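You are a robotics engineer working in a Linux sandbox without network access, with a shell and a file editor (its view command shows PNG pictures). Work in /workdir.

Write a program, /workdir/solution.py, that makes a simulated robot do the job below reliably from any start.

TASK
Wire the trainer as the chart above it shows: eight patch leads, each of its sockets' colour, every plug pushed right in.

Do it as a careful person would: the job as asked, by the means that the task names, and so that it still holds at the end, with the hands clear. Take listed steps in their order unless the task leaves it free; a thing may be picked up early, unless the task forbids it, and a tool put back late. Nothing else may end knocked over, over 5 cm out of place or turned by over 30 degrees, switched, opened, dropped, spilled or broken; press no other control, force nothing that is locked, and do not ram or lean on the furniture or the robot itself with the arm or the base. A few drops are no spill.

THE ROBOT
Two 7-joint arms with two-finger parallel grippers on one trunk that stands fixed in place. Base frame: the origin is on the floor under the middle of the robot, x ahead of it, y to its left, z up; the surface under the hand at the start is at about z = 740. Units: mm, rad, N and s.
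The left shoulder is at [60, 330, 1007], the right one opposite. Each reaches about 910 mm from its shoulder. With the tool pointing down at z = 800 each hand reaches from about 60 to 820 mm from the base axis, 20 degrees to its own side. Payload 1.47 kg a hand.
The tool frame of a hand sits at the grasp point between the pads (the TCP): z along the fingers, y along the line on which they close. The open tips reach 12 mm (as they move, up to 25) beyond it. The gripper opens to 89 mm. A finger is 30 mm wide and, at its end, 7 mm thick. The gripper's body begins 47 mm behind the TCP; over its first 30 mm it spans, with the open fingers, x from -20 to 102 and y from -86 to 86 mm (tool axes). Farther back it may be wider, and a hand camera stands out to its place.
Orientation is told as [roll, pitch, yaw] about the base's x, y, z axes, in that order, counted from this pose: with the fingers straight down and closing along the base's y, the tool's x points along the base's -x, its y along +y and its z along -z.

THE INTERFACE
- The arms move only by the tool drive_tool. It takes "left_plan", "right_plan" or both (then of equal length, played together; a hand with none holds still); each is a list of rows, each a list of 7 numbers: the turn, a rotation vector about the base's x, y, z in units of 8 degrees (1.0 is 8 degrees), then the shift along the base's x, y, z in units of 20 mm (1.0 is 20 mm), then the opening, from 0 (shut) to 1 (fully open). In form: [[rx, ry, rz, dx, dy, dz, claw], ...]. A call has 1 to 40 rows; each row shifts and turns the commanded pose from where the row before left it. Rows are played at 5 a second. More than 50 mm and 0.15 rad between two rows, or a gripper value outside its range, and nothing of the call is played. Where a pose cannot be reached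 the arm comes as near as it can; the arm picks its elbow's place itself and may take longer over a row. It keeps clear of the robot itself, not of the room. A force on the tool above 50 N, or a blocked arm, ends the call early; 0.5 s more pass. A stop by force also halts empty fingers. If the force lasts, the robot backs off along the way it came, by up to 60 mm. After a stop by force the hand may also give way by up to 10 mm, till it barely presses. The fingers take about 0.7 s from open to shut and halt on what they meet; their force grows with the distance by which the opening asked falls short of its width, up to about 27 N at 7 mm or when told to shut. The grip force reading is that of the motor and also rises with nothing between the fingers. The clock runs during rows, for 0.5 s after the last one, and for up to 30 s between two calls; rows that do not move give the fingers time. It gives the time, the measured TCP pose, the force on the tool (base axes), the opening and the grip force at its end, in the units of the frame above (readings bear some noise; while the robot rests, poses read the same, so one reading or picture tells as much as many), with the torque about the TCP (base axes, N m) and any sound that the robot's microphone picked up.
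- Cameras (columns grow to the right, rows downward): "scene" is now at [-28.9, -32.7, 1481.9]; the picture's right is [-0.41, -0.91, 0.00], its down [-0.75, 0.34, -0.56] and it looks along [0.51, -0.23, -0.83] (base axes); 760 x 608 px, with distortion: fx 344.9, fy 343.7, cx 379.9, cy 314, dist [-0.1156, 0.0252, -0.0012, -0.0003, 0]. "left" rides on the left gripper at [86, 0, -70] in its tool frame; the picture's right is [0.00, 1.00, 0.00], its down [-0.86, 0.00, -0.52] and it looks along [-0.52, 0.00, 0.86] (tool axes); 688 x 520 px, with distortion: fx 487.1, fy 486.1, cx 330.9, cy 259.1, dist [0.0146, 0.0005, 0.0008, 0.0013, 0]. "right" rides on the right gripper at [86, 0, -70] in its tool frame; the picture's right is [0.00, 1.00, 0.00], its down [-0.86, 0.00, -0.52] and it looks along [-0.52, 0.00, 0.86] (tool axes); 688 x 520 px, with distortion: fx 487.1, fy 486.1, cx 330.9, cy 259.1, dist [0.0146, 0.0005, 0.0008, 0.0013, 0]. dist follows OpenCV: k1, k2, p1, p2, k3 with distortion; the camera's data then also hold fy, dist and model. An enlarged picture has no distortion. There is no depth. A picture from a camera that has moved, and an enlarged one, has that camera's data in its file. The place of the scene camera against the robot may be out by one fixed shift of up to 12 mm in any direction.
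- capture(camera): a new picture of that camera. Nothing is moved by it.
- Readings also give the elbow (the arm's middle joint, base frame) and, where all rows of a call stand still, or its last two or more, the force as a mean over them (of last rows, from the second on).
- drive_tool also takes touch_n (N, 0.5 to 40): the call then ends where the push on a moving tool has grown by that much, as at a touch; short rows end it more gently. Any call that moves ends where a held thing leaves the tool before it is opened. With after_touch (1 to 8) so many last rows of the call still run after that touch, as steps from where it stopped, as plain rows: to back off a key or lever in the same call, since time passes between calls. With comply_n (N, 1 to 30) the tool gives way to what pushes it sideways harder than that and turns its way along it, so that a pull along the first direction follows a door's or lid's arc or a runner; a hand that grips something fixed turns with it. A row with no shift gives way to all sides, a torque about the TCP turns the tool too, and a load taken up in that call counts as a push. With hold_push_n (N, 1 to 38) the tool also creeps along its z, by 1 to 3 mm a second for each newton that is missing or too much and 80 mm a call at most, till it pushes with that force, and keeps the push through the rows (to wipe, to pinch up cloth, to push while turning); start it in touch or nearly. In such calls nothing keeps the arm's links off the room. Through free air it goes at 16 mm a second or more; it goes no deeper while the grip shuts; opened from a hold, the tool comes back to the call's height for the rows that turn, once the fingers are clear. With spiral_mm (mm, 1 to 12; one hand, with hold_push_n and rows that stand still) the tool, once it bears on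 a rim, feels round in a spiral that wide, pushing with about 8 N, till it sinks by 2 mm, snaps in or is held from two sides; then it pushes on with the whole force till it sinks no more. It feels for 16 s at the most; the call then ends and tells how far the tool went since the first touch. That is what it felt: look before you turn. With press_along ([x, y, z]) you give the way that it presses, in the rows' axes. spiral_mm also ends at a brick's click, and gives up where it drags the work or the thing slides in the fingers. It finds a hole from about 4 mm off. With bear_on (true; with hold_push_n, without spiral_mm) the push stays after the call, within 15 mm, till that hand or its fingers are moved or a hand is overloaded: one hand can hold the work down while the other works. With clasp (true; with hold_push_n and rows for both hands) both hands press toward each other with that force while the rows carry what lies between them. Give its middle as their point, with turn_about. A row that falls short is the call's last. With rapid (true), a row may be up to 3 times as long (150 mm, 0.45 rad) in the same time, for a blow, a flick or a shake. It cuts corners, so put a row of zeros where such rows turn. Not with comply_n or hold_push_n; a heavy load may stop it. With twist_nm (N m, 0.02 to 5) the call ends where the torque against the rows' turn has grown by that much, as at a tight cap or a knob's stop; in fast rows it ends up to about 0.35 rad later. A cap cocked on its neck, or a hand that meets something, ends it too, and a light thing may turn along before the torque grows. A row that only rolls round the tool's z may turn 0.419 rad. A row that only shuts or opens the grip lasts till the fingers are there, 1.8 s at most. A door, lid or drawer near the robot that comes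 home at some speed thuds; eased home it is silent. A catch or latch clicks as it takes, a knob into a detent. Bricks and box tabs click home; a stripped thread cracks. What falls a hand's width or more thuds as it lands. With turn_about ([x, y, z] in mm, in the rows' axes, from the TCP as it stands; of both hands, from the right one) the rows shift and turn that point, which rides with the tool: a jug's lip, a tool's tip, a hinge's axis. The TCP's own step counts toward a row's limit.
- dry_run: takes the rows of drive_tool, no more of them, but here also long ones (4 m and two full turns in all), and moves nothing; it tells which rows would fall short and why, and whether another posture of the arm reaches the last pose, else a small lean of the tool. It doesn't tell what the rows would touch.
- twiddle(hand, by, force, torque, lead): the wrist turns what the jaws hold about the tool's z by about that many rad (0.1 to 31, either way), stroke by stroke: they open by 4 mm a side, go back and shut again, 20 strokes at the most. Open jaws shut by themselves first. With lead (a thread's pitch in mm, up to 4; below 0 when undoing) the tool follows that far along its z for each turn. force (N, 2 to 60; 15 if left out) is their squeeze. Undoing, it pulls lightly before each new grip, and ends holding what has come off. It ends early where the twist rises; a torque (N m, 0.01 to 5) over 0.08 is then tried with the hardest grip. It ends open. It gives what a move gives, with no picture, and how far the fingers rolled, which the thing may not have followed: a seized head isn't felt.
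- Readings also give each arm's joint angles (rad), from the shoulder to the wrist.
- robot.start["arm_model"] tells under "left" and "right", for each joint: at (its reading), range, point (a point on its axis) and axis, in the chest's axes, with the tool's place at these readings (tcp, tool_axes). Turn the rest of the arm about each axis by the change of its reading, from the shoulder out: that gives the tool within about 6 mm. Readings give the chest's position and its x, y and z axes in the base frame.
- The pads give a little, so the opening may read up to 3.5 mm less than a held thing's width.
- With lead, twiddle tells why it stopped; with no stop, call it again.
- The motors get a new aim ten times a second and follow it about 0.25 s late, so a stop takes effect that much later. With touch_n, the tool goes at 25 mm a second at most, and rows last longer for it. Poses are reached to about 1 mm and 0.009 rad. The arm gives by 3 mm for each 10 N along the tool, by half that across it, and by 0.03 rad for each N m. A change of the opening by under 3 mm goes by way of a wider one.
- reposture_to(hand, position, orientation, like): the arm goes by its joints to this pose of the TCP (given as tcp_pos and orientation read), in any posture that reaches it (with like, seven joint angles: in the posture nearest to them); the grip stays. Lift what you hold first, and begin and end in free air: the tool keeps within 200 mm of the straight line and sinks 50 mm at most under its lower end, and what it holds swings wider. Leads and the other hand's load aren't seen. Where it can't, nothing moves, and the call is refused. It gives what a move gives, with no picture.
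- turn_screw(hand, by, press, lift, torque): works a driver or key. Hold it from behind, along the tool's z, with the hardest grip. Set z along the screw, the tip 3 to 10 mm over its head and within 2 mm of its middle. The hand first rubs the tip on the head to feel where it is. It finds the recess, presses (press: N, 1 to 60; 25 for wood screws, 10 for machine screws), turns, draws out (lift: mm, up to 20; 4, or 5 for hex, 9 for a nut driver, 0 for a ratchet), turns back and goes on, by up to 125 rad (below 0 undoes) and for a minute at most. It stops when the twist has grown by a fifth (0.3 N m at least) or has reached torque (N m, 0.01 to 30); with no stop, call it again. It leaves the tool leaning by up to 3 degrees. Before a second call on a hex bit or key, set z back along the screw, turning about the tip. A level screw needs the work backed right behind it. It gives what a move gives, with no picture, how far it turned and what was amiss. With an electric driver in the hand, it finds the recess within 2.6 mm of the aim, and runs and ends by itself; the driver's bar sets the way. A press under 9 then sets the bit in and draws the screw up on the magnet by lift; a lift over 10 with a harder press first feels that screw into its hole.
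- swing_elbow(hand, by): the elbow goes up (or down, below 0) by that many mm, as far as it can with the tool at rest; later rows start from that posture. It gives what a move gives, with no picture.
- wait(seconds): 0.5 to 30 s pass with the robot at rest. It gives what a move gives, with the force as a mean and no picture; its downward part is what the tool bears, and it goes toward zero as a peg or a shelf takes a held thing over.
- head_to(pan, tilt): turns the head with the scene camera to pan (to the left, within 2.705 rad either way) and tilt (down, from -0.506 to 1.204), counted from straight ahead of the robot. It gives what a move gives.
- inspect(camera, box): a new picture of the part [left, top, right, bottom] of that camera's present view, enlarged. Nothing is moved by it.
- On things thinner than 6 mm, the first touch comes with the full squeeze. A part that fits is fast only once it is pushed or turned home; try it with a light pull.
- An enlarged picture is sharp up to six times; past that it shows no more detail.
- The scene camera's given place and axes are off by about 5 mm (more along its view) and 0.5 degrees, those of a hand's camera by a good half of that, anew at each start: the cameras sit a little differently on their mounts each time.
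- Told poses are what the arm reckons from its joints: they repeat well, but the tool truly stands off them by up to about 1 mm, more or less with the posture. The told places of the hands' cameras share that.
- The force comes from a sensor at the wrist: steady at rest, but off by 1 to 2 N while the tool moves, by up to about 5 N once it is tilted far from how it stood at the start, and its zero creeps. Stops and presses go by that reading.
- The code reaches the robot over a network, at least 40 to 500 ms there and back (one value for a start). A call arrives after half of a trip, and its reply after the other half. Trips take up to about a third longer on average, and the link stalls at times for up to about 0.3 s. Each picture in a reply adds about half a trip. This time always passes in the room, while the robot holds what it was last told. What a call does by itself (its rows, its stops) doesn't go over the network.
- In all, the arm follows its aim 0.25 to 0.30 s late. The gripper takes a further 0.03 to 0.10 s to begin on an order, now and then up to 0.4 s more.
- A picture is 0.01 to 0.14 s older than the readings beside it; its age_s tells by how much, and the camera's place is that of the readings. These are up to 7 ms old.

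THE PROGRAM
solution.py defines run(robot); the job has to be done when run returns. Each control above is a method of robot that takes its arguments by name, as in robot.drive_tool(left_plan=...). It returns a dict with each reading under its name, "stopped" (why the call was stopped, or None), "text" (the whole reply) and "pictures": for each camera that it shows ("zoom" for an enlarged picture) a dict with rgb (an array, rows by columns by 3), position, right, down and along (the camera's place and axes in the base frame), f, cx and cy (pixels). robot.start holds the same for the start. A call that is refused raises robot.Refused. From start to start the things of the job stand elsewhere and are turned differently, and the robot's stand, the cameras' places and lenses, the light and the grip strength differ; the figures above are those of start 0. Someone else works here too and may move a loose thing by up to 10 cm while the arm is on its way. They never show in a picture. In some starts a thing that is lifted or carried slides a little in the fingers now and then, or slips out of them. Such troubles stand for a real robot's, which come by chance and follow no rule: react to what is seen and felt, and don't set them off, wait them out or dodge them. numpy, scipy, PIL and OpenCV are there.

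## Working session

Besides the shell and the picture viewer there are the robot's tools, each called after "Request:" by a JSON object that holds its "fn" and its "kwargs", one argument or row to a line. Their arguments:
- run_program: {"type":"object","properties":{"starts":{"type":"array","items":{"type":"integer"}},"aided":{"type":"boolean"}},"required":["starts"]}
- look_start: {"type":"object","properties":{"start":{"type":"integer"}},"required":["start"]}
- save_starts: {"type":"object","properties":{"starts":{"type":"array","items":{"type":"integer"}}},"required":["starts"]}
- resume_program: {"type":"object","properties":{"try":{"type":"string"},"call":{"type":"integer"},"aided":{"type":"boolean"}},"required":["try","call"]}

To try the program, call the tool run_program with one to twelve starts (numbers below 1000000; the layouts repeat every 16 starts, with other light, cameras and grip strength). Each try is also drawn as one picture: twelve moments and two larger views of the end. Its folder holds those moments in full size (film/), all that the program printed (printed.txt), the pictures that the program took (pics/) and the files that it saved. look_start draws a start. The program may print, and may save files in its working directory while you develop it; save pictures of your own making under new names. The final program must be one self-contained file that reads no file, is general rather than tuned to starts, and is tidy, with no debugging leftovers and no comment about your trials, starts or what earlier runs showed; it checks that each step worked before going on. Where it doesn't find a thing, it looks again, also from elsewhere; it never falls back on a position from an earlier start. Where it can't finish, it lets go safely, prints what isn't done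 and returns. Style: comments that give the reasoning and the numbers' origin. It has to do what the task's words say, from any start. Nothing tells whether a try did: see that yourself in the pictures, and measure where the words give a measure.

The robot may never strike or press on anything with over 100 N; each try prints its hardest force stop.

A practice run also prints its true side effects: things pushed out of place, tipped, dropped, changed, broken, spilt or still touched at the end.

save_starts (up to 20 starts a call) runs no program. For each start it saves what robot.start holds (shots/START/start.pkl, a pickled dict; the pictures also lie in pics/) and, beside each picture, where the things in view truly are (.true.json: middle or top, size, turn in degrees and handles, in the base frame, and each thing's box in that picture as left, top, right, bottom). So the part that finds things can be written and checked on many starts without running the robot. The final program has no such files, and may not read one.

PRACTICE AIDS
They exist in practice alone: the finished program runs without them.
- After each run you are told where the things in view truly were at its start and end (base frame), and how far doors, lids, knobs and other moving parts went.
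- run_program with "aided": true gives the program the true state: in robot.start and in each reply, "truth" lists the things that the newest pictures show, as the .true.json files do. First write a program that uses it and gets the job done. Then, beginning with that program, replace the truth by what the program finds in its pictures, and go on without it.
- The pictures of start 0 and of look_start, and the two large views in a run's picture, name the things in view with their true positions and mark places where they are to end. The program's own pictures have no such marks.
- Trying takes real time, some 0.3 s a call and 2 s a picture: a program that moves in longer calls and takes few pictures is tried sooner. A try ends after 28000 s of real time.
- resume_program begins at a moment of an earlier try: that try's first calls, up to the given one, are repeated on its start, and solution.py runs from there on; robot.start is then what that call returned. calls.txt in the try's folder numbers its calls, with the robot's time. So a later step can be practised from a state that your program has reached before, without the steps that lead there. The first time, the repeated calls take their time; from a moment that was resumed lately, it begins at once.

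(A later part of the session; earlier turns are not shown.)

```bash
cd /workdir; cat src/60_job.py | head -420
```

```text
# How a lead is handled on the way to its first socket: the arm's plan, the poses that lift the lead,
# carry it over and lay its free plug down, and that plug as it is to lie.
Laying = namedtuple("Laying", "cost plan lift over lay free")


class Lead:
    """One line of the chart."""

    def __init__(self, upper, lower, colour):
        self.upper, self.lower, self.colour = upper, lower, colour
        # Once finished, it hangs in a loop over these lower sockets, and a plug put in there
        # afterwards would pinch its cord. So it waits for them with one plug on the bench.
        self.span = set(range(min(lower, upper + 8), max(lower, upper + 8) + 1))
        self.free = None        # its plug on the bench, as last seen or as it was laid
        self.setbacks = 0


class Job:
    """Each lead is lifted by one plug, which goes into the lower socket; on the way there its other
    plug is laid in front of the trainer, from where it is later taken to the upper socket. So one
    hand is enough for a lead, and the two take turns."""

    def __init__(self, robot):
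        self.rig = Rig(robot)
        self.litter = Litter()
        self.colours, self.leads = [None] * 16, []
        self.plugged = set()        # sockets that have their plug
        self.begun = []             # leads in the order in which they were laid out
        self.failed = []            # (plug as it lay, grip) of each try to take one that failed
        self.missed = []            # ways into sockets that failed
        self.tried = []             # places to which plugs have been moved
        self.grip, self.held = USUAL, None      # the last grip, and its plug in the tool's axes
        self.near = {}              # hand: the bench frame as its camera last saw it from close by
        self.trouble = None         # the last setback

    @property
    def bench(self):
        return self.rig.bench

    def anchor(self, lead):
        """The socket of a lead that has just one plug in, else None."""
        ends = self.plugged & {lead.upper, lead.lower}
        return ends.pop() if len(ends) == 1 else None

    def waiting(self, colour=None):
        return [lead for lead in self.begun if self.anchor(lead) is not None and colour in (None, lead.colour)]

    def owned(self, plug):
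        return any(plug.matches(lead.free) for lead in self.waiting())

    def set_plugged(self, sockets):
        """A cord arcs out of its plug, and a finished lead's loop stands about 85 mm off the face."""
        self.plugged = sockets
        spheres = [(SOCKETS[s] + 60 * FACE_N, 40) for s in sockets] + [
            ((SOCKETS[lead.upper] + SOCKETS[lead.lower]) / 2 + [-85, 0, 25], 60)
            for lead in self.leads if {lead.upper, lead.lower} <= sockets]
        self.rig.cords = np.array([[*self.bench.point(centre), radius] for centre, radius in spheres]).reshape(-1, 4)

    # ---- finding the trainer and reading the chart ----

    def wide_views(self):
        """Pictures in which to seek the trainer, from more and more places."""
        rig = self.rig
        view = View(rig.robot.start["pictures"]["scene"])
        middle = [*view.size * 0.25, *view.size * 0.75]
        yield view
        yield rig.zoom(middle)
        for hand in HANDS:
            yield rig.look(hand)
        for hand in HANDS:
            # The hands start high over the bench, and may be what hides it.
            rig.drive(hand, [shifted(rig.pose(hand), [-30, 130 * SIDE[hand], 20])])
            yield rig.look(hand)
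        yield rig.zoom(middle)
        for tilt in (0.9, 0.6):
            for pan in (0.0, 0.45, -0.45, 0.9, -0.9):
                rig.call("head_to", pan=pan, tilt=tilt)
                yield rig.zoom(middle)

    def note_colours(self, view, bench):
        self.colours = [new or old for old, new in zip(self.colours, socket_colours(view, bench))]

    def find_bench(self):
        """Find the trainer roughly, then to a millimetre with a hand's camera."""
        rig = self.rig
        rough = next((b for b in (find_trainer(v, BENCH_Z) for v in self.wide_views()) if b), None)
        if rough is None:
            raise Setback("the trainer isn't in sight")
        rig.bench = Bench([*rough.origin[:2], BENCH_Z], rough.yaw)
        first = HANDS[int(rough.origin[1] < 0)]
        for (distance, aside), hand in itertools.product(((420, 30), (470, 70)), (first, OTHER[first])):
            self.begin(hand)
            view = rig.look_at(hand, self.bench.point([-60, aside * SIDE[hand], 50]), distance, (30, 15, 45), 40)
            bench = view and find_trainer(view, BENCH_Z)
            if bench:
                self.note_colours(view, bench)
                rig.bench = refit_bench(bench, [(view, ring_pixels(view, bench, self.colours))])
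                self.litter.note(view, self.bench, ())
                DEV_log("bench", self.bench.origin, np.degrees(self.bench.yaw))  # DEV
                return
        raise Setback("no hand's camera could make out the sockets")

    def scene_view(self, corners):
        """An enlarged picture of these bench-frame points, with the head turned to them."""
        rig, corners = self.rig, self.bench.point(corners)
        way = corners.mean(0) - View(rig.robot.start["pictures"]["scene"]).eye
        rig.call("head_to", pan=float(np.arctan2(way[1], way[0])),
                 tilt=float(min(1.2, np.arctan2(-way[2], np.hypot(*way[:2])))))
        view = View(rig.picture("scene"))
        uv = view.project(corners)
        return rig.zoom([*np.maximum(uv.min(0) - 8, 0), *np.minimum(uv.max(0) + 8, view.size)])

    def learn_chart(self):
        for hand in HANDS:
            self.park(hand)
        corners = [(x, y, z) for x, z in ((BOX_FRONT, 20), (BENCH_BACK, 440)) for y in (-CHART_SIDE, CHART_SIDE)]
        for hand in (None,) + HANDS:
            if hand is None:
                view = self.scene_view(corners)
                # The scene camera's place is too uncertain to go by the bench frame of the hands.
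                bench = find_trainer(view, BENCH_Z) or self.bench
            else:
                self.begin(hand)
                view = self.rig.look_at(hand, self.bench.point(CHART_FOOT + 90 * CHART_UP), 500, (60, 50, 70))
                bench = self.bench
            if view:
                self.note_colours(view, bench)
                self.leads = [Lead(upper, lower, self.colours[lower]) for upper, lower in read_chart(view, bench, self.colours)]
                if self.leads:
                    return
        raise Setback("the chart can't be read")

    # ---- taking turns ----

    def park(self, hand):
        """Put a hand high up at its own side, out of the other one's way and out of the picture."""
        if hand not in self.rig.parked and self.rig.reach(hand, [
                ((self.bench.point([x, y * SIDE[hand], 350]), TOOL_DOWN), (560 - y) / 80 + abs(x + 150) / 150)
                for x in (-60, -150, -260) for y in (560, 490, 420)]):
            self.rig.parked.add(hand)

    def begin(self, hand):
        self.park(OTHER[hand])
        self.rig.parked.discard(hand)

    def hands(self, y=0.0):
        """The hands, the better one first for work at this y of the bench frame: near the middle
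        that which is out, else that of the side."""
        return sorted(HANDS, key=lambda hand: 200 * (hand in self.rig.parked) - y * SIDE[hand])

    def go(self, hand, poses, speed=150.0, **options):
        """Drive through the poses, and make sure that the tool got there."""
        rig = self.rig
        if not rig.drive(hand, poses, speed, **options):
            raise Setback("the %s hand was stopped: %s" % (hand, rig.now["stopped"]))
        position, axes = rig.pose(hand)
        if np.linalg.norm(position - poses[-1][0]) > 6 or angle_between(axes, poses[-1][1]) > 0.06:
            raise Setback("the %s hand fell short of its pose" % hand)

    def holding(self, hand):
        """A plug's 13 mm read as about 12 between the pads."""
        return self.rig.claw[hand] == 0 and self.rig.width(hand) > 9

    def check_hold(self, hand):
        if not self.holding(hand):
            raise Setback("the %s plug slipped out of the fingers" % self.held.colour)

    # ---- plugs on the bench ----

    def survey(self, spot, distance=440, **options):
        """Look at a part of the bench. Returns the picture and the plugs that lie there."""
        view = None
        for hand in self.hands(spot[1]):
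            if view is None:
                self.begin(hand)
                view = self.rig.look_at(hand, self.bench.point([*spot, 0]), distance, **options)
        found = self.litter.note(view, self.bench, self.plugged) if view else []
        DEV_log("survey", np.round(spot), " ".join("%s(%d,%d) %.2f c%d/%d" % (p.colour[0], *self.bench.local(p.face)[:2], p.outline, *crowding(p)) for p in found))  # DEV
        return view, found

    def hand_room(self, pose):
        """How far the gripper's body and camera stay from the plugs that are in, and their cords' first stretch."""
        centres, radii = map(np.array, zip(*Arm.HAND_BALLS[:-2]))
        plugs = self.bench.point(SOCKETS[list(self.plugged), None] + np.outer([20, 40, 60], FACE_N)).reshape(-1, 1, 3)
        return (np.linalg.norm(pose[0] + centres @ pose[1].T - plugs, axis=2) - radii).min(initial=np.inf)

    def failures(self, plug, grip=None):
        """How often it has failed to take a plug as it lies now, by this grip or by any."""
        return sum(plug.matches(other, 8) and (grip is None or grip[:3] == tried[:3]) for other, tried in self.failed)

    def grips(self, plug, for_socket=True):
        """The grips that have room round a lying plug, as (cost, grip), best first. For a socket it has
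        to sit in the fingers as usual. Just to move it any grip will do, and an upright one keeps
        the camera well off the cord."""
        slants, twists, behinds = (([SLANT], (0, -18, 18, -35, 35), [GRIP_BEHIND]) if for_socket else
                                   ((90, 75, 105, 60, 120), (0, -18, 18, -35, 35, 180, 162, 198), (GRIP_BEHIND, 8, -2, 28)))
        found = []
        for slant, twist in itertools.product(slants, twists):
            options = []
            for behind, opening in itertools.product(behinds, (OPEN, NARROW)):
                grip = Grip(slant, twist, behind)
                # Turned by a degree, the 30 mm of a pad need 0.6 mm more room for the plug.
                grip = grip._replace(opening=opening + 0.6 * abs(skew(grip)))
                cords, high = crowding(plug, grip)
                if high < 8 and bite(grip) > 9 and not self.failures(plug, grip):
                    options.append((cords / 12 + (opening < OPEN) / 2 + abs(slant - slants[0]) / 30 + abs(skew(grip)) / 12
                                    + abs(behind - GRIP_BEHIND) / 25, grip))
            found += sorted(options)[:1]
        return sorted(o for o in found if o[0] < 7 or not for_socket)

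    def plan_taking(self, hand, plug, grip, onward=()):
        """A plan from over a lying plug, round it, and on through further poses."""
        grasp = grasp_pose(plug, self.bench, grip)
        if min(self.hand_room(shifted(grasp, height * UP)) for height in (0, 35, 70)) < 12:
            return Plan.none(hand)
        return self.rig.plan(hand, [hover_pose(grasp), grasp, *onward])

    def look_closely(self, hand, plug):
        """A lying plug as seen from just over it. Its own cord may stand up between it and the camera;
        a step to the side then uncovers it."""
        rig, hover, sightings = self.rig, self.rig.aim[hand], []
        for aside in (0, 14, -14):
            if aside:
                self.go(hand, [shifted(hover, aside * hover[1][:, 1] + 10 * UP)], 80)
            view = rig.look(hand)
            sightings += [p for p in lying_plugs(view, self.bench, self.plugged, [plug.colour]) if p.matches(plug)]
            DEV_log("close look", [((p.face - plug.face)[:2].round(1).tolist(), round(p.outline, 2)) for p in sightings])  # DEV
            if any(p.outline > 0.6 for p in sightings):
                break
        if not sightings and coloured(view, plug, [plug.colour]) < 0.9:
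            raise Setback("the %s plug isn't where it was" % plug.colour)
        return max(sightings, key=lambda p: p.outline, default=plug)

    def take(self, plug, grip, plan, cord=False):
        """Pick up a lying plug, or a stretch of cord, till it is clear of the bench."""
        rig, hand = self.rig, plan.hand
        self.begin(hand)
        self.failed.append((plug, grip))
        DEV_log("take", hand, plug.colour, self.bench.local(plug.face), plug.pin, grip, crowding(plug, grip), plan.cost)  # DEV
        if abs(rig.claw[hand] * FULL_OPEN - grip.opening) > 1:
            rig.grip(hand, grip.opening)
        if not rig.travel(hand, plan.first, plan.costs):
            raise Setback("no way to the %s plug" % plug.colour)
        grasp = grasp_pose(plug if cord else self.look_closely(hand, plug), self.bench, grip)
        # Straight down, so that the camera doesn't shove the plug along by its cord.
        # The last stretch, a little more than the height of two plugs, is felt for.
        self.go(hand, [shifted(grasp, 75 * UP), shifted(grasp, 28 * UP)], 110)
        if rig.drive(hand, [shifted(grasp, 8 * UP)], 25, touch_n=4.0):
            rig.drive(hand, [shifted(grasp, -5 * UP)], 15, touch_n=2.0)
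        DEV_log("touch", rig.pose(hand)[0] - grasp[0])  # DEV
        if rig.pose(hand)[0][2] - grasp[0][2] > 5.5:
            raise Setback("the fingers came down on something")
        rig.look(hand)  # DEV
        rig.grip(hand, 0)
        # On a plug's cone they would close further, and on a plug and a cord less far.
        if not (1 < rig.width(hand) < 5.5 if cord else 11.2 < rig.width(hand) < 14):
            rig.grip(hand, grip.opening)
            raise Setback("the fingers didn't close on the %s lead alone" % plug.colour)
        self.grip, self.held = grip, usual_hold(plug.colour, grip)
        self.go(hand, [shifted(grasp, 25 * UP)], 80)
        self.failed.pop()

    def put_down(self, hand, grasp):
        """Lower the held plug from just over this pose, let it go and back off."""
        rig = self.rig
        rig.drive(hand, [shifted(grasp, -3 * UP)], 20, touch_n=2.0)
        rig.grip(hand, min(OPEN, self.grip.opening))
        self.go(hand, [shifted(rig.aim[hand], 60 * UP), hover_pose(grasp)], 120)

    def carry(self, hand, plug, poses):
        """Carry a plug that has just been taken, and feel for its cord. If that is caught, or plugged
        in after all, the plug is put back. A lead weighs next to nothing, and a socket holds 10 N."""
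        rig, start = self.rig, self.rig.aim[hand]
        try:
            self.go(hand, poses, 125, touch_n=6.0)
        except Setback:
            if self.holding(hand):
                self.failed += [(plug, self.grip)] * 2
                height = np.clip(rig.pose(hand)[0][2] - start[0][2] - 30, 0, 150)
                self.go(hand, [shifted(start, height * UP), start], 80)
                self.put_down(hand, shifted(start, -25 * UP))
            raise

    def lanes(self, lead, socket, litter):
        """Where a lead's free plug may be laid while the other is in this socket, as (cost, plug),
        best first: on bare bench in front of the trainer and along it, pointing away from the socket."""
        bench, room, same, options = self.bench, litter.room(), litter.room([lead.colour]), {}
        kin = np.array([other.free.face for other in self.waiting(lead.colour) if other is not lead]).reshape(-1, 3)
        plugs = np.array([p.at(GRIP_BEHIND) for p in litter.plugs]).reshape(-1, 3)
        # A lead that has to wait lies farthest out, on no other lead, and away from the sockets that it waits for.
        waits = np.sign(sum(lead.lower - s for s in lead.span - self.plugged))
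        for x, toward, lean, far in itertools.product((-150, -165, -180, -195), (1, -1), (0, 15), (70, 100, 130, 160)):
            pin = turn(UP, toward * lean) @ [0, toward, 0]
            tail = np.array([x, SOCKETS[socket, 1] + toward * far, BODY_R])
            plug = Plug(lead.colour, bench.point(tail + PLUG_LEN * pin), bench.way(pin))
            body, dragged = (litter.index(bench, plug.at(np.arange(a, b, 8))) for a, b in ((-16, 70), (-PIN_LEN - DRAG, -16)))
            line = lead_line(bench, socket, plug)
            on_others = max(0, 15 - room[litter.index(bench, line)].min()) / 10 + (nearest(plugs, line) < 25).sum()
            cost = (max(0, 42 - room[body].min()) / 5 + max(0, 20 - room[dragged].min()) / 12
                    + max(0, 60 - same[body].min()) / 30 + np.maximum(0, 100 - nearest(kin, plug.face[None])).sum() / 25
                    + max(0, 60 - self.hand_room(grasp_pose(plug, bench))) / 15
                    + max(0, BENCH_FRONT + 50 - (tail + (PLUG_LEN + PIN_LEN + DRAG) * pin)[0]) / 12
                    # At 205 mm from tail to tail the cord has too little slack to curl up behind the plug.
                    + abs(np.linalg.norm(tail - SOCKETS[socket] - PLUG_LEN * FACE_N) - 205) / 22
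                    + ((x + 195) / 40 + 1.6 * on_others + 1.5 * (toward == waits) if waits else abs(x + 175) / 60 + 0.4 * on_others))
            options.setdefault((toward, far, x < -170), []).append((cost, plug))
        # Of lanes that are much the same to the arm, only the best is kept.
        return sorted((min(alike, key=lambda o: o[0]) for alike in options.values()), key=lambda o: o[0])

    def places(self, plug):
        """Where a loose plug may be moved to, as (cost, plug): beside or in front of the trainer,
        clear of other leads and pointing toward the middle."""
        bench, room, found = self.bench, self.litter.room(), []
        for x, y, swing in itertools.product(range(-190, -60, 30), range(-375, 400, 30), (0, -20, 20, -45, 45, -90, 90, 135, -135, 180)):
            place = Plug(plug.colour, bench.point([x, y, BODY_R]), turn(UP, swing) @ plug.pin)
            away = np.linalg.norm(place.face - plug.face)
            if (x < -125 or abs(y) > 230) and 80 < away < 400 and bench.local(place.at(PLUG_LEN))[0] > BENCH_FRONT + 40:
                clear = room[self.litter.index(bench, place.at(np.arange(-10, 50, 10)))].min()
                found.append((away / 120 + max(0, 40 - clear) / 5 + 2 * (1 + bench.way([0, np.sign(y), 0]) @ place.pin), place))
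        return found

    def least_turned(self, places, pin):
        """The places in order for a plug that now points along `pin`. Those that it has been laid at
        before, to no avail, come last."""
        pin = unit(pin * [1, 1, 0])
        return [p for _, p in sorted(places, key=lambda o: o[0] + np.arccos(np.clip(o[1].pin @ pin, -1, 1))
                                     + 3 * sum(o[1].matches(p, 40) for p in self.tried))]

    def move_plug(self, plug, places, usable):
        """Take a plug by any grip that reaches it, and lay it at the best of the places at which
        usable(place) holds. Returns it as it was laid, or None if there is no way."""
        bench, grips = self.bench, self.grips(plug, False) if self.failures(plug) < 5 else []
        takes = [take for hand in self.hands(bench.local(plug.face)[1]) for take in itertools.islice(
            ((hand, grip) for _, grip in grips if self.plan_taking(hand, plug, grip).cost < 7), 4)]
        places = filter(usable, self.least_turned(places, plug.pin)[:24]) if takes else ()
        for place, (hand, grip) in ((p, t) for p in itertools.islice(places, 4) for t in takes):
            target = grasp_pose(place, bench, squared(grip))
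            onward = [shifted(grasp_pose(plug, bench, grip), 60 * UP - 15 * plug.pin), shifted(target, 60 * UP), shifted(target, 16 * UP)]
            plan = self.plan_taking(hand, plug, grip, onward)
            if plan.cost < 7:
                DEV_log("move plug", plug.colour, bench.local(plug.face), "to", bench.local(place.face), place.pin, tuple(grip), plan.cost)  # DEV
                self.tried.append(place)
                self.take(plug, grip, plan)
                self.carry(hand, plug, onward)
                self.put_down(hand, target)
                return place
        return None

    def pull_cord(self, end, near, places):
        """Where a plug can't be gripped or isn't in sight: pinch the cord that runs on from the plug
        `end`, near a point, lift it and lay it along one of the places. Returns that place, or None."""
        rig, bench = self.rig, self.bench
        spot = bench.local(near)[:2]
        view = self.survey(spot, 380)[0]
        stretches = bare_cords(view, bench, self.plugged, end.colour, near) if view else []
        stretches = [s for s, tied in zip(stretches, tied_to(view, end, stretches)) if tied]
        # Upright fingers pinch best. Leaning ones do it with their corner, 12 mm from their middle.
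        pinches = sorted(((k / 2 + abs(slant - 90) / 15 + abs(twist) / 25, stretch.turned(twist + flip, 0),
                           Grip(slant, 0, 12 * np.sign(slant - 90)))
                          for k, stretch in enumerate(stretches[:6]) for slant in (90, 75, 105, 60, 120)
                          for twist in (0, -25, 25, -50, 50) for flip in (0, 180) if slant != 90 or abs(twist) < 50),
                         key=lambda o: o[0])
        for hand, (_, stretch, grip) in itertools.product(self.hands(spot[1]), pinches):
            if self.failures(stretch) or self.plan_taking(hand, stretch, grip).cost > 7:
                continue
            grasp, length = grasp_pose(stretch, bench, grip), min(np.linalg.norm(stretch.face - near) + 30, 150)
            for place in self.least_turned(places, near - stretch.face)[:6]:
                # The plug hangs, touches down with its pin and falls over as the hand draws back.
                onward = [shifted(grasp, (point - stretch.face) * [1, 1, 0] + height * UP) for point, height in (
                    (stretch.face, 60), (place.at(-PIN_LEN), length + 15), (place.at(length - PIN_LEN), 30))]
                plan = self.plan_taking(hand, stretch, grip, onward)
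                if plan.cost < 7:
                    DEV_log("pull cord", end.colour, bench.local(stretch.face), "to", bench.local(place.face), place.pin, tuple(grip), plan.cost)  # DEV
                    self.tried.append(place)
                    self.take(stretch, grip, plan, cord=True)
                    rig.drive(hand, onward, 125, touch_n=4.0)
                    rig.grip(hand, OPEN)
                    return place
        return None

    def set_aside(self, hand, lead):
        """Lay the held plug on the bench, in front of the trainer."""
        rig, bench, anchor = self.rig, self.bench, self.anchor(lead)
        pose = rig.pose(hand)
        x, _, z = bench.local(pose[0])
        clear = [shifted(pose, bench.way(30 * FACE_N)), shifted(pose, bench.way([min(-20, -170 - x), 0, max(20, 180 - z)]))]
        lanes = self.lanes(lead, lead.lower if anchor is None else anchor, self.litter)
        for place in self.least_turned(lanes, pose[1] @ self.held.pin + 2 * pose[1][:, 2]):
            for steeper in (0, 15):
                target = grasp_pose(place, bench, squared(self.grip)._replace(slant=self.grip.slant + steeper))
                poses = clear + [shifted(target, 80 * UP), shifted(target, 28 * UP)]
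                if rig.can_drive(hand, poses):
                    lead.free = place
                    self.go(hand, poses, 100)
                    self.put_down(hand, target)
                    return
        # The hand can't be turned to lay it flat: it lets go as low as it gets.
        lead.free = Plug(lead.colour, clear[-1][0], pose[1] @ self.held.pin)
        self.go(hand, clear, 100)
        rig.drive(hand, [shifted(clear[-1], -bench.local(clear[-1][0])[2] * UP)], 25, touch_n=3.0)
        rig.grip(hand, OPEN)

    # ---- sockets ----

    def way_in(self, socket, hand):
        """The best way for a hand into a socket, between the plugs already there, or None. It comes
        to the lower row from the side, and to the upper one from half above."""
        held, options = usual_hold(None), []
        for azimuth in (90, 80, 70, 55, 47, 40, 33, 25, 15, 0, -20, -38, -55, -70, -80):
            way = WayIn(self.bench, hand, socket, azimuth * SIDE[hand])
            fingers, body = way.room(self.plugged - {socket}), self.hand_room(way.pose(held, -PIN_LEN))
            misses = sum((w.socket, w.hand) == (socket, hand) and abs(w.azimuth - way.azimuth) < 12 for w in self.missed)
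            if fingers > (2.5 if socket < 8 else -1):
                way.cost = (abs(abs(azimuth) - (35 if socket < 8 else 80)) / 20 + 3 * (azimuth < 0) + misses
                            + max(0, 8 - fingers) / 4 + max(0, 12 - body) / 3)
                options.append(way)
        best = None
        for way in sorted(options, key=lambda w: w.cost):
            if way.cost < (best.cost if best else 12):
                way.plan = self.rig.plan(hand, [way.entry(), *way.in_and_out(held)], keep=30)
```

```bash
cd /workdir; sed -n 420,800p src/60_job.py
```

```text
                way.plan = self.rig.plan(hand, [way.entry(), *way.in_and_out(held)], keep=30)
                way.cost += way.plan.cost
                best = way if way.cost < (best.cost if best else 12) else best
        DEV_log("way in", socket, hand, best and (round(best.cost, 1), best.azimuth))  # DEV
        return best

    def ways_in(self, socket):
        ways = [way for way in (self.way_in(socket, hand) for hand in HANDS) if way]
        if not ways:
            raise Setback("neither hand can get at socket %d" % socket)
        return sorted(ways, key=lambda way: way.cost)

    def line_up(self, way):
        """From the standoff, measure the socket and how the plug sits in the fingers."""
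        rig, hand = self.rig, way.hand
        bench, held = self.near.get(hand, self.bench), None
        free = [s for s in range(16) if s not in self.plugged and np.linalg.norm(SOCKETS[s] - SOCKETS[way.socket]) < 130]
        # The lead's own cord may hide the socket; a step to the side uncovers it.
        for aside in (0, 13, -13):
            self.go(hand, [way.standoff(self.held, aside)], 80)
            self.check_hold(hand)
            view = rig.look(hand)
            held = held or gripped_plug(view, rig.pose(hand), usual_hold(self.held.colour))
            rings = ring_pixels(view, bench, self.colours, free)
            if rings:
                bench = self.near[hand] = refit_bench(bench, [(view, rings)], free_yaw=False)
            way.hole = bench.point(SOCKETS[way.socket])
            if way.socket in rings:
                way.hole = view.on_plane(rings[way.socket], way.hole, way.out)[0]
            DEV_log("rings", list(rings), "bench", bench.origin - self.bench.origin, "hole", way.hole - bench.point(SOCKETS[way.socket]))  # DEV
            if held and (way.socket in rings or len(rings) > 3):
                break
        self.held = held if held and abs(slant_of(held) - SLANT) < 15 else usual_hold(self.held.colour)

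    def tip(self, way):
        """The held pin's tip from the socket's mouth: how deep in, how far back, how far aside."""
        position, axes = self.rig.pose(way.hand)
        return np.array([-way.out, way.back, way.aside]) @ (position + axes @ self.held.at(-PIN_LEN) - way.hole)

    def probe(self, way, hops):
        """Feel for the socket at each of the offsets in turn. Returns the one at which the pin went in.
        The pin is lifted between tries, since sliding it over the face turns the plug in the fingers."""
        rig, hand, clear = self.rig, way.hand, 9.0
        for hop in hops:
            self.go(hand, [way.pose(self.held, clear, *hop)], 60)
            before = self.tip(way)  # DEV
            # A pin that misses stops dead at the face; one that is in slides on with 2 to 3 N.
            rig.drive(hand, [way.pose(self.held, -9, *hop)], 9, touch_n=6.0)
            DEV_log("probe", hop, "from", before, "to", self.tip(way), "F", np.array([-way.out, way.back, way.aside]) @ rig.force(hand))  # DEV
            self.check_hold(hand)
            if self.tip(way)[0] > 5:
                return hop
            clear = 4.5 - self.tip(way)[0]
            self.go(hand, [way.pose(self.held, clear, *hop)], 40)
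        return None

    def seat(self, way, hop):
        """Push a plug whose pin has found the socket right in, and let go.

        The last 5 mm take about 10 N and end with a snap. But the arm yields sideways as it pushes,
        which may wedge the pin, and the fingers slide along the plug till their corners meet the
        face, 6 mm on. Then they let go, take a fresh hold further back and push again."""
        rig, hand = self.rig, way.hand
        for push in (20.0, 24.0, 26.0, 28.0, 30.0):
            if rig.drive(hand, [way.pose(self.held, -self.tip(way)[0] - 16, *hop)], 9, touch_n=push):
                rig.drive(hand, [way.pose(self.held, -self.tip(way)[0], *hop)], 20)
            depth, snapped = self.tip(way)[0], "snap" in rig.sounds
            DEV_log("push", snapped, self.tip(way), "F", np.array([-way.out, way.back, way.aside]) @ rig.force(hand))  # DEV
            on_face = depth > PIN_LEN + 4.3
            if on_face and not snapped and push == 20:
                break       # the pin may be beside the socket, so the plug mustn't be let go
            rig.grip(hand, RELEASE)
            DEV_truth(self, way)  # DEV
            if snapped and (not on_face or push == 30):
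                return
            self.go(hand, [way.pose(self.held, -min(depth, PIN_LEN - 1), *hop)], 20)
            rig.grip(hand, 0)
            self.check_hold(hand)
        raise Setback("the %s plug didn't snap into socket %d" % (self.held.colour, way.socket))

    def insert(self, way):
        """From the standoff: put the held plug right in and let go."""
        rig, hand = self.rig, way.hand
        self.missed.append(way)
        # The socket takes a pin from a little under 2 mm off.
        for hops in ([(1.8, 0), (-1.8, 0), (0, 1.8), (0, -1.8)], [(2.2, 2.2), (-2.2, -2.2), (2.2, -2.2), (-2.2, 2.2)]):
            self.line_up(way)
            rig.sounds = ""
            hop = self.probe(way, [(0, 0)] + hops)
            if hop:
                break
        else:
            raise Setback("the pin didn't go into socket %d" % way.socket)
        self.seat(way, hop)
        self.missed.pop()
        self.set_plugged(self.plugged | {way.socket})
        seen, clear = way.way_out(rig.aim[hand])
        self.go(hand, [seen], 90)
        rig.look(hand)  # DEV
        self.go(hand, [clear], 130, opening=OPEN)

    def check_sockets(self):
        """Look down on the trainer, and strike off the sockets that have lost their plug: those whose
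        place is bare from each of two sides."""
        rig, lost, seen = self.rig, set(self.plugged), set()
        rig.sounds = ""
        for aside in (40, -40):
            for hand in self.hands() if lost else ():
                self.begin(hand)
                # The fingers hide what lies beyond the middle of the picture.
                view = rig.look_at(hand, self.bench.point([50, aside, FACE_Z]), 400, (15, 25, 5))
                if view:
                    fingers, plugs = hull_mask(view, view.fingers), {s: seated_plug(self.bench, s) for s in lost}
                    DEV_log("sockets", " ".join("%d:%.2f" % (s, coloured(view, p, COLOURS)) for s, p in plugs.items()))  # DEV
                    shown = {s for s, p in plugs.items() if view.shows(p.at(25), 10) and not view.sample(fingers, p.rims()[None]).any()}
                    lost -= {s for s in shown if coloured(view, plugs[s], COLOURS) > 0.45}
                    seen |= shown
                    break
        self.set_plugged(self.plugged - (lost & seen))

    # ---- a lead's first end ----

    def plan_lead(self, lead, plug, grip, way, seconds):
        """Plan to lift a lead by this lying plug, lay the other one where it can be taken to the
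        second socket, and go into the first. Returns the best Laying, or None."""
        bench, taken, best = self.bench, plug.turned(grip.twist, grip.behind), None
        # Straight up at first, since the pin may be next to the trainer's side. Then to over the other
        # plug, which so leaves the bench without a swing; or nearer, where the reach is too short for that.
        mate = (self.litter.joined(bench, plug)[1] + [plug])[0]
        for inward in (0, 70, 140):
            lift = [shifted(grasp_pose(taken, bench), 170 * UP - 15 * taken.pin)] + [
                hanging_pose(bench, mate.face - bench.way([inward, 0, 0]), taken.pin, HANG + h) for h in (-60, 30)]
            plan = self.plan_taking(way.hand, plug, grip, lift)
            if plan.cost < 6:
                break
        else:
            return None
        # The hanging plug is lower than the trainer and its cords, so it goes round the corner.
        x = bench.local(plan.pose[0])[0]
        round_corner = [shifted(plan.pose, bench.way([-150 - x, 0, 0]))] if x > -110 else []
        plan = self.rig.extend(plan, round_corner)
        for cost, free in self.lanes(lead, way.socket, self.litter.without(bench, plug)):
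            if best and cost > best.cost - 0.5 or plan.cost == np.inf:
                break
            cost += min(12, *(self.plan_carrying(free, USUAL, second, way.socket).cost + (second.hand != way.hand)
                              for second in seconds)) / 3
            # The plug is headed halfway between the wall and the way it will point in the socket, if it
            # can be: from there the hand swivels to the socket without putting a curl in the cord.
            for heading in HEADINGS:
                pin = bench.way(turn(UP, -np.sign(way.azimuth) * heading)[:, 0])
                lay = laying_poses(bench, free, pin) + [hanging_pose(bench, way.ready(free), pin, READY)]
                whole = self.rig.link(self.rig.extend(plan, lay), way.plan, free.at(PLUG_LEN))
                if whole.cost < 9 and (best is None or cost + whole.cost / 2 < best.cost):
                    best = Laying(cost + whole.cost / 2, whole, lift, round_corner + lay[:1], lay[1:], free)
                if whole.cost < 2:
                    break
        return best

    def loose_plugs(self, lead):
        """The plugs of a lead's colour that belong to no plugged lead, in one part of the bench after
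        another. The side of its socket comes first."""
        side = np.sign(SOCKETS[lead.lower, 1])
        spots = [(x, y * side) for x, y in ((-40, 290), (60, 330), (-150, 330), (-130, 0), (-60, 520), (-110, -230), (40, -330))]
        if lead.free:       # a lead was on its way to the socket
            spots.insert(0, (-140, (SOCKETS[lead.lower, 1] + self.bench.local(lead.free.face)[1]) / 2))
        for spot in spots:
            found = self.survey(spot)[1]
            for other in self.waiting(lead.colour):
                if not any(other.free.matches(p) for p in self.litter.plugs):
                    self.find_free_plug(other)
            found = [p for p in found if p.colour == lead.colour and p.outline > 0.55 and not self.owned(p)]
            if found:
                yield sorted(found, key=self.awkwardness)

    def awkwardness(self, plug):
        """A lead whose other plug is free too lies on top. Those near the sockets go first, as that
        clears the strip where free plugs are laid."""
        x, y = self.bench.local(plug.face)[:2]
        return (6 * (1 - plug.outline) + 2 * self.failures(plug) + abs(y) / 200 + max(0, x + 100) / 100
                + sum(min(crowding(mate)[0], 60) / 25 for mate in self.litter.joined(self.bench, plug)[1][:1]))

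    def choose_laying(self, lead, plugs, ways, seconds):
        """The best way to begin a lead by one of these plugs, as (plug, grip, way in, Laying), or None."""
        best = (np.inf, None)
        options = [(self.awkwardness(plug) + cost + way.cost / 2, plug, grip, way)
                   for plug in plugs if self.failures(plug) < 3 for cost, grip in self.grips(plug) for way in ways]
        for cost, plug, grip, way in sorted(options, key=lambda o: o[0]):
            laying = cost < best[0] - 1.5 and self.plan_lead(lead, plug, grip, way, seconds)
            if laying and cost + laying.cost / 2 < best[0]:
                best = (cost + laying.cost / 2, (plug, grip, way, laying))
        return best[1]

    def bring_out(self, plugs, usable):
        """None of these plugs can be taken as it lies: move one to a place at which it can, else to any."""
        return (any(self.move_plug(plug, self.places(plug), test) for test in (usable, bool) for plug in plugs)
                or any(self.pull_cord(plug, plug.face, self.places(plug)) for plug in plugs))

    def first_end(self, lead):
        ways, seconds = self.ways_in(lead.lower), self.ways_in(lead.upper)
        for found in self.loose_plugs(lead):
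            choice = self.choose_laying(lead, found, ways, seconds)
            if choice:
                break
            if self.bring_out(found, lambda place: any(self.plan_lead(lead, place, USUAL, way, seconds) for way in ways)):
                raise Setback("a lead had to be moved first")
        else:
            raise Setback("no %s lead could be taken" % lead.colour)
        plug, grip, way, laying = choice
        DEV_log("lay", self.bench.local(plug.face), round(laying.cost, 1), self.bench.local(laying.free.face), laying.free.pin, "heading", laying.lay[0][1] @ usual_hold(None).pin)  # DEV
        self.take(plug, grip, laying.plan)
        self.carry(way.hand, plug, laying.lift)
        self.litter, lead.free = self.litter.without(self.bench, plug), laying.free
        self.begun = [other for other in self.begun if other is not lead] + [lead]
        self.go(way.hand, laying.over, 150, gently=True)
        self.go(way.hand, laying.lay, 110)
        self.litter.add(self.bench, laying.free)
        self.rig.swivel(way.plan, laying.free.at(PLUG_LEN))
        self.insert(way)
        # Before anything else is laid beside it, it is noted where the free plug came to lie.
        if self.next_lead() is not lead:
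            self.find_free_plug(lead)

    # ---- a lead's second end ----

    def find_free_plug(self, lead):
        """Note where the free plug of a lead with one plug in lies. False if it isn't found.

        Other plugs of its colour may lie near it. It is one that wasn't known as a loose lead's, to
        which the colour runs on from the socket, and near where it should be. Waiting leads of the
        same colour claim their own plugs by the same signs."""
        bench, loose = self.bench, [p for p in self.litter.plugs if not self.owned(p)]

        def doubts(owner, view, found):
            seated = seated_plug(bench, self.anchor(owner), lead.colour)
            return [min(150, np.linalg.norm(p.face - owner.free.face)) + 100 * (1 - p.outline)
                    + [0, 70, 1000][any(p.matches(q) for q in loose) + (not tied)]
                    + 1000 * (np.linalg.norm(p.at(PLUG_LEN) - seated.at(PLUG_LEN)) > CORD_LEN + 10)
                    for p, tied in zip(found, tied_to(view, seated, found))]

        socket = SOCKETS[self.anchor(lead)]
        middle = (socket + PLUG_LEN * FACE_N + 2 * bench.local(lead.free.face))[:2] / 3
        best = (1000, None)
        for spot, distance, tilts in ((middle, 350, (10, 25)), (middle, 440, (30, 15)),
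                                      ((-110, socket[1] + 90), 470, (10, 25)), ((-110, socket[1] - 90), 470, (10, 25))):
            view, found = self.survey(spot, distance, tilts=tilts)
            found = [p for p in found if p.colour == lead.colour and p.outline > 0.5]
            if found:
                owners = [o for o in self.waiting(lead.colour) if o is lead or view.shows(o.free.at(15), 20)]
                table = np.array([doubts(owner, view, found) for owner in owners])
                DEV_log("free plug doubts", [o.lower for o in owners], table.round().tolist())  # DEV
                for i, j in zip(*linear_sum_assignment(table)):
                    DEV_log("free plug", owners[i].lower, bench.local(found[j].face), found[j].pin, "expected", bench.local(owners[i].free.face), owners[i].free.pin)  # DEV
                    if table[i, j] < 150:
                        owners[i].free = found[j]
                    if owners[i] is lead and table[i, j] < best[0]:
                        best = (table[i, j], found[j])
            # A doubtful plug is accepted only when all pictures have shown no better one.
            if best[0] < 150:
                break
        lead.free = best[1] or lead.free
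        return best[1] is not None

    def tail(self, socket):
        return seated_plug(self.bench, socket).at(PLUG_LEN)

    def carrying_poses(self, plug, grip, way):
        taken = plug.turned(grip.twist, grip.behind)
        return [shifted(grasp_pose(taken, self.bench), 40 * UP), hanging_pose(self.bench, way.ready(taken), taken.pin, READY)]

    def plan_carrying(self, plug, grip, way, anchor):
        """A plan for taking the free plug of the lead in socket `anchor` to another socket."""
        plan = self.plan_taking(way.hand, plug, grip, self.carrying_poses(plug, grip, way))
        return self.rig.link(plan, way.plan, self.tail(anchor))

    def choose_carrying(self, plug, ways, anchor):
        """The best way to take a free plug to its socket, as (grip, way in, plan), or None."""
        best = (np.inf, None)
        options = [(cost + way.cost / 2 + (way.hand in self.rig.parked) / 2, grip, way)
                   for cost, grip in self.grips(plug) for way in ways if self.failures(plug) < 3]
        for cost, grip, way in sorted(options, key=lambda o: o[0]):
            plan = self.plan_carrying(plug, grip, way, anchor) if cost < best[0] - 0.5 else Plan.none(way.hand)
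            if plan.cost < 9 and cost + plan.cost / 2 < best[0]:
                best = (cost + plan.cost / 2, (grip, way, plan))
        return best[1]

    def second_end(self, lead):
        anchor = self.anchor(lead)
        found = self.find_free_plug(lead)
        plug, ways = lead.free, self.ways_in(lead.upper + lead.lower - anchor)
        rest, choice = self.litter.without(self.bench, plug, 0), found and self.choose_carrying(plug, ways, anchor)
        if not choice:
            lanes = self.lanes(lead, anchor, rest)
            place = found and self.move_plug(plug, lanes, lambda place: any(
                self.plan_carrying(place, USUAL, way, anchor).cost < 6 for way in ways))
            # A plug that isn't in sight most likely hangs over the bench's edge.
            near = plug.face if found else self.bench.point([BENCH_FRONT, self.bench.local(plug.face)[1], 0])
            place = place or self.pull_cord(seated_plug(self.bench, anchor, lead.colour), near, lanes)
            if place:
                self.litter, lead.free = rest, place
            raise Setback("the free %s plug couldn't be taken as it lay" % lead.colour)
        grip, way, plan = choice
        self.take(plug, grip, plan)
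        self.carry(way.hand, plug, self.carrying_poses(plug, grip, way))
        self.litter = rest
        self.rig.swivel(way.plan, self.tail(anchor))
        self.insert(way)

    # ---- the whole job ----

    def next_lead(self):
        """Each hand fills its half of the lower row from the middle outward, so that it always comes
        in over empty sockets. A lead is finished as soon as its loop will cover no empty socket
        and no other lead lies on it."""
        todo = [lead for lead in self.leads if not {lead.upper, lead.lower} <= self.plugged and lead.setbacks < PATIENCE]
        waiting = [lead for lead in reversed(self.waiting()) if lead in todo]
        fresh = sorted((lead for lead in todo if lead not in waiting),
                       key=lambda lead: (SOCKETS[lead.lower, 1] > 0, abs(SOCKETS[lead.lower, 1])))
        lines = [lead_line(self.bench, self.anchor(lead), lead.free) for lead in waiting]
        ready = [lead for k, lead in enumerate(waiting) if not any(other.lower in lead.span for other in fresh)
                 and all(nearest(lines[k], later).min() > 15 for later in lines[:k])]
        return (ready + fresh + [None])[0]

    def get_clear(self, lead):
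        """After a setback: put down what is held, and take the fingers out of the leads."""
        rig = self.rig
        for hand in set(HANDS) - rig.parked:
            if self.holding(hand):
                self.attempt(self.set_aside, hand, lead, tidy=False)
            if rig.claw[hand] == 0:
                rig.grip(hand, RELEASE)
            pose = rig.pose(hand)
            if self.bench and self.bench.gap(pose[0]) < 70:
                back = shifted(pose, -55 * pose[1][:, 2] + 10 * UP)
                rig.drive(hand, [back], 60)
                rig.drive(hand, [shifted(back, 50 * UP)], 80)

    def attempt(self, step, *args, tidy=True):
        """Do a step. False after a setback."""
        try:
            step(*args)
            return True
        except Setback as setback:
            DEV_log("SETBACK", setback)  # DEV
            self.trouble = setback
            if tidy:
                self.attempt(self.get_clear, *(args or [None]), tidy=False)
            return False

    def wire(self):
        while self.next_lead():
            lead = self.next_lead()
            DEV_log("=== lead", lead.upper, lead.lower, self.anchor(lead))  # DEV
            lead.setbacks += not self.attempt(self.first_end if self.anchor(lead) is None else self.second_end, lead)
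            DEV_shot(self)  # DEV
            # A plug that is pulled out pops.
            if "pop" in self.rig.sounds or not self.next_lead():
                self.attempt(self.check_sockets)

    def run(self):
        if all(any(self.attempt(step) for _ in range(3)) for step in (self.find_bench, self.learn_chart)):
            # The right hand works first, and may lay a plug on the left: see what lies there.
            self.attempt(self.survey, (-80, 230), tidy=False)
            self.wire()
        for hand in HANDS if self.bench else ():
            any(self.attempt(self.park, hand, tidy=False) for _ in range(2))
        DEV_shot(self)  # DEV
        empty = sorted(set(range(16)) - self.plugged)
        if empty:
            print("Not done: no plug in " + ", ".join("%s socket %d" % (("upper", "lower")[s // 8], s % 8 + 1) for s in empty)
                  + " (counted from the left). Last trouble: %s." % self.trouble)
        else:
            print("All eight leads are in.")


def run(robot):
    Job(robot).run()
```

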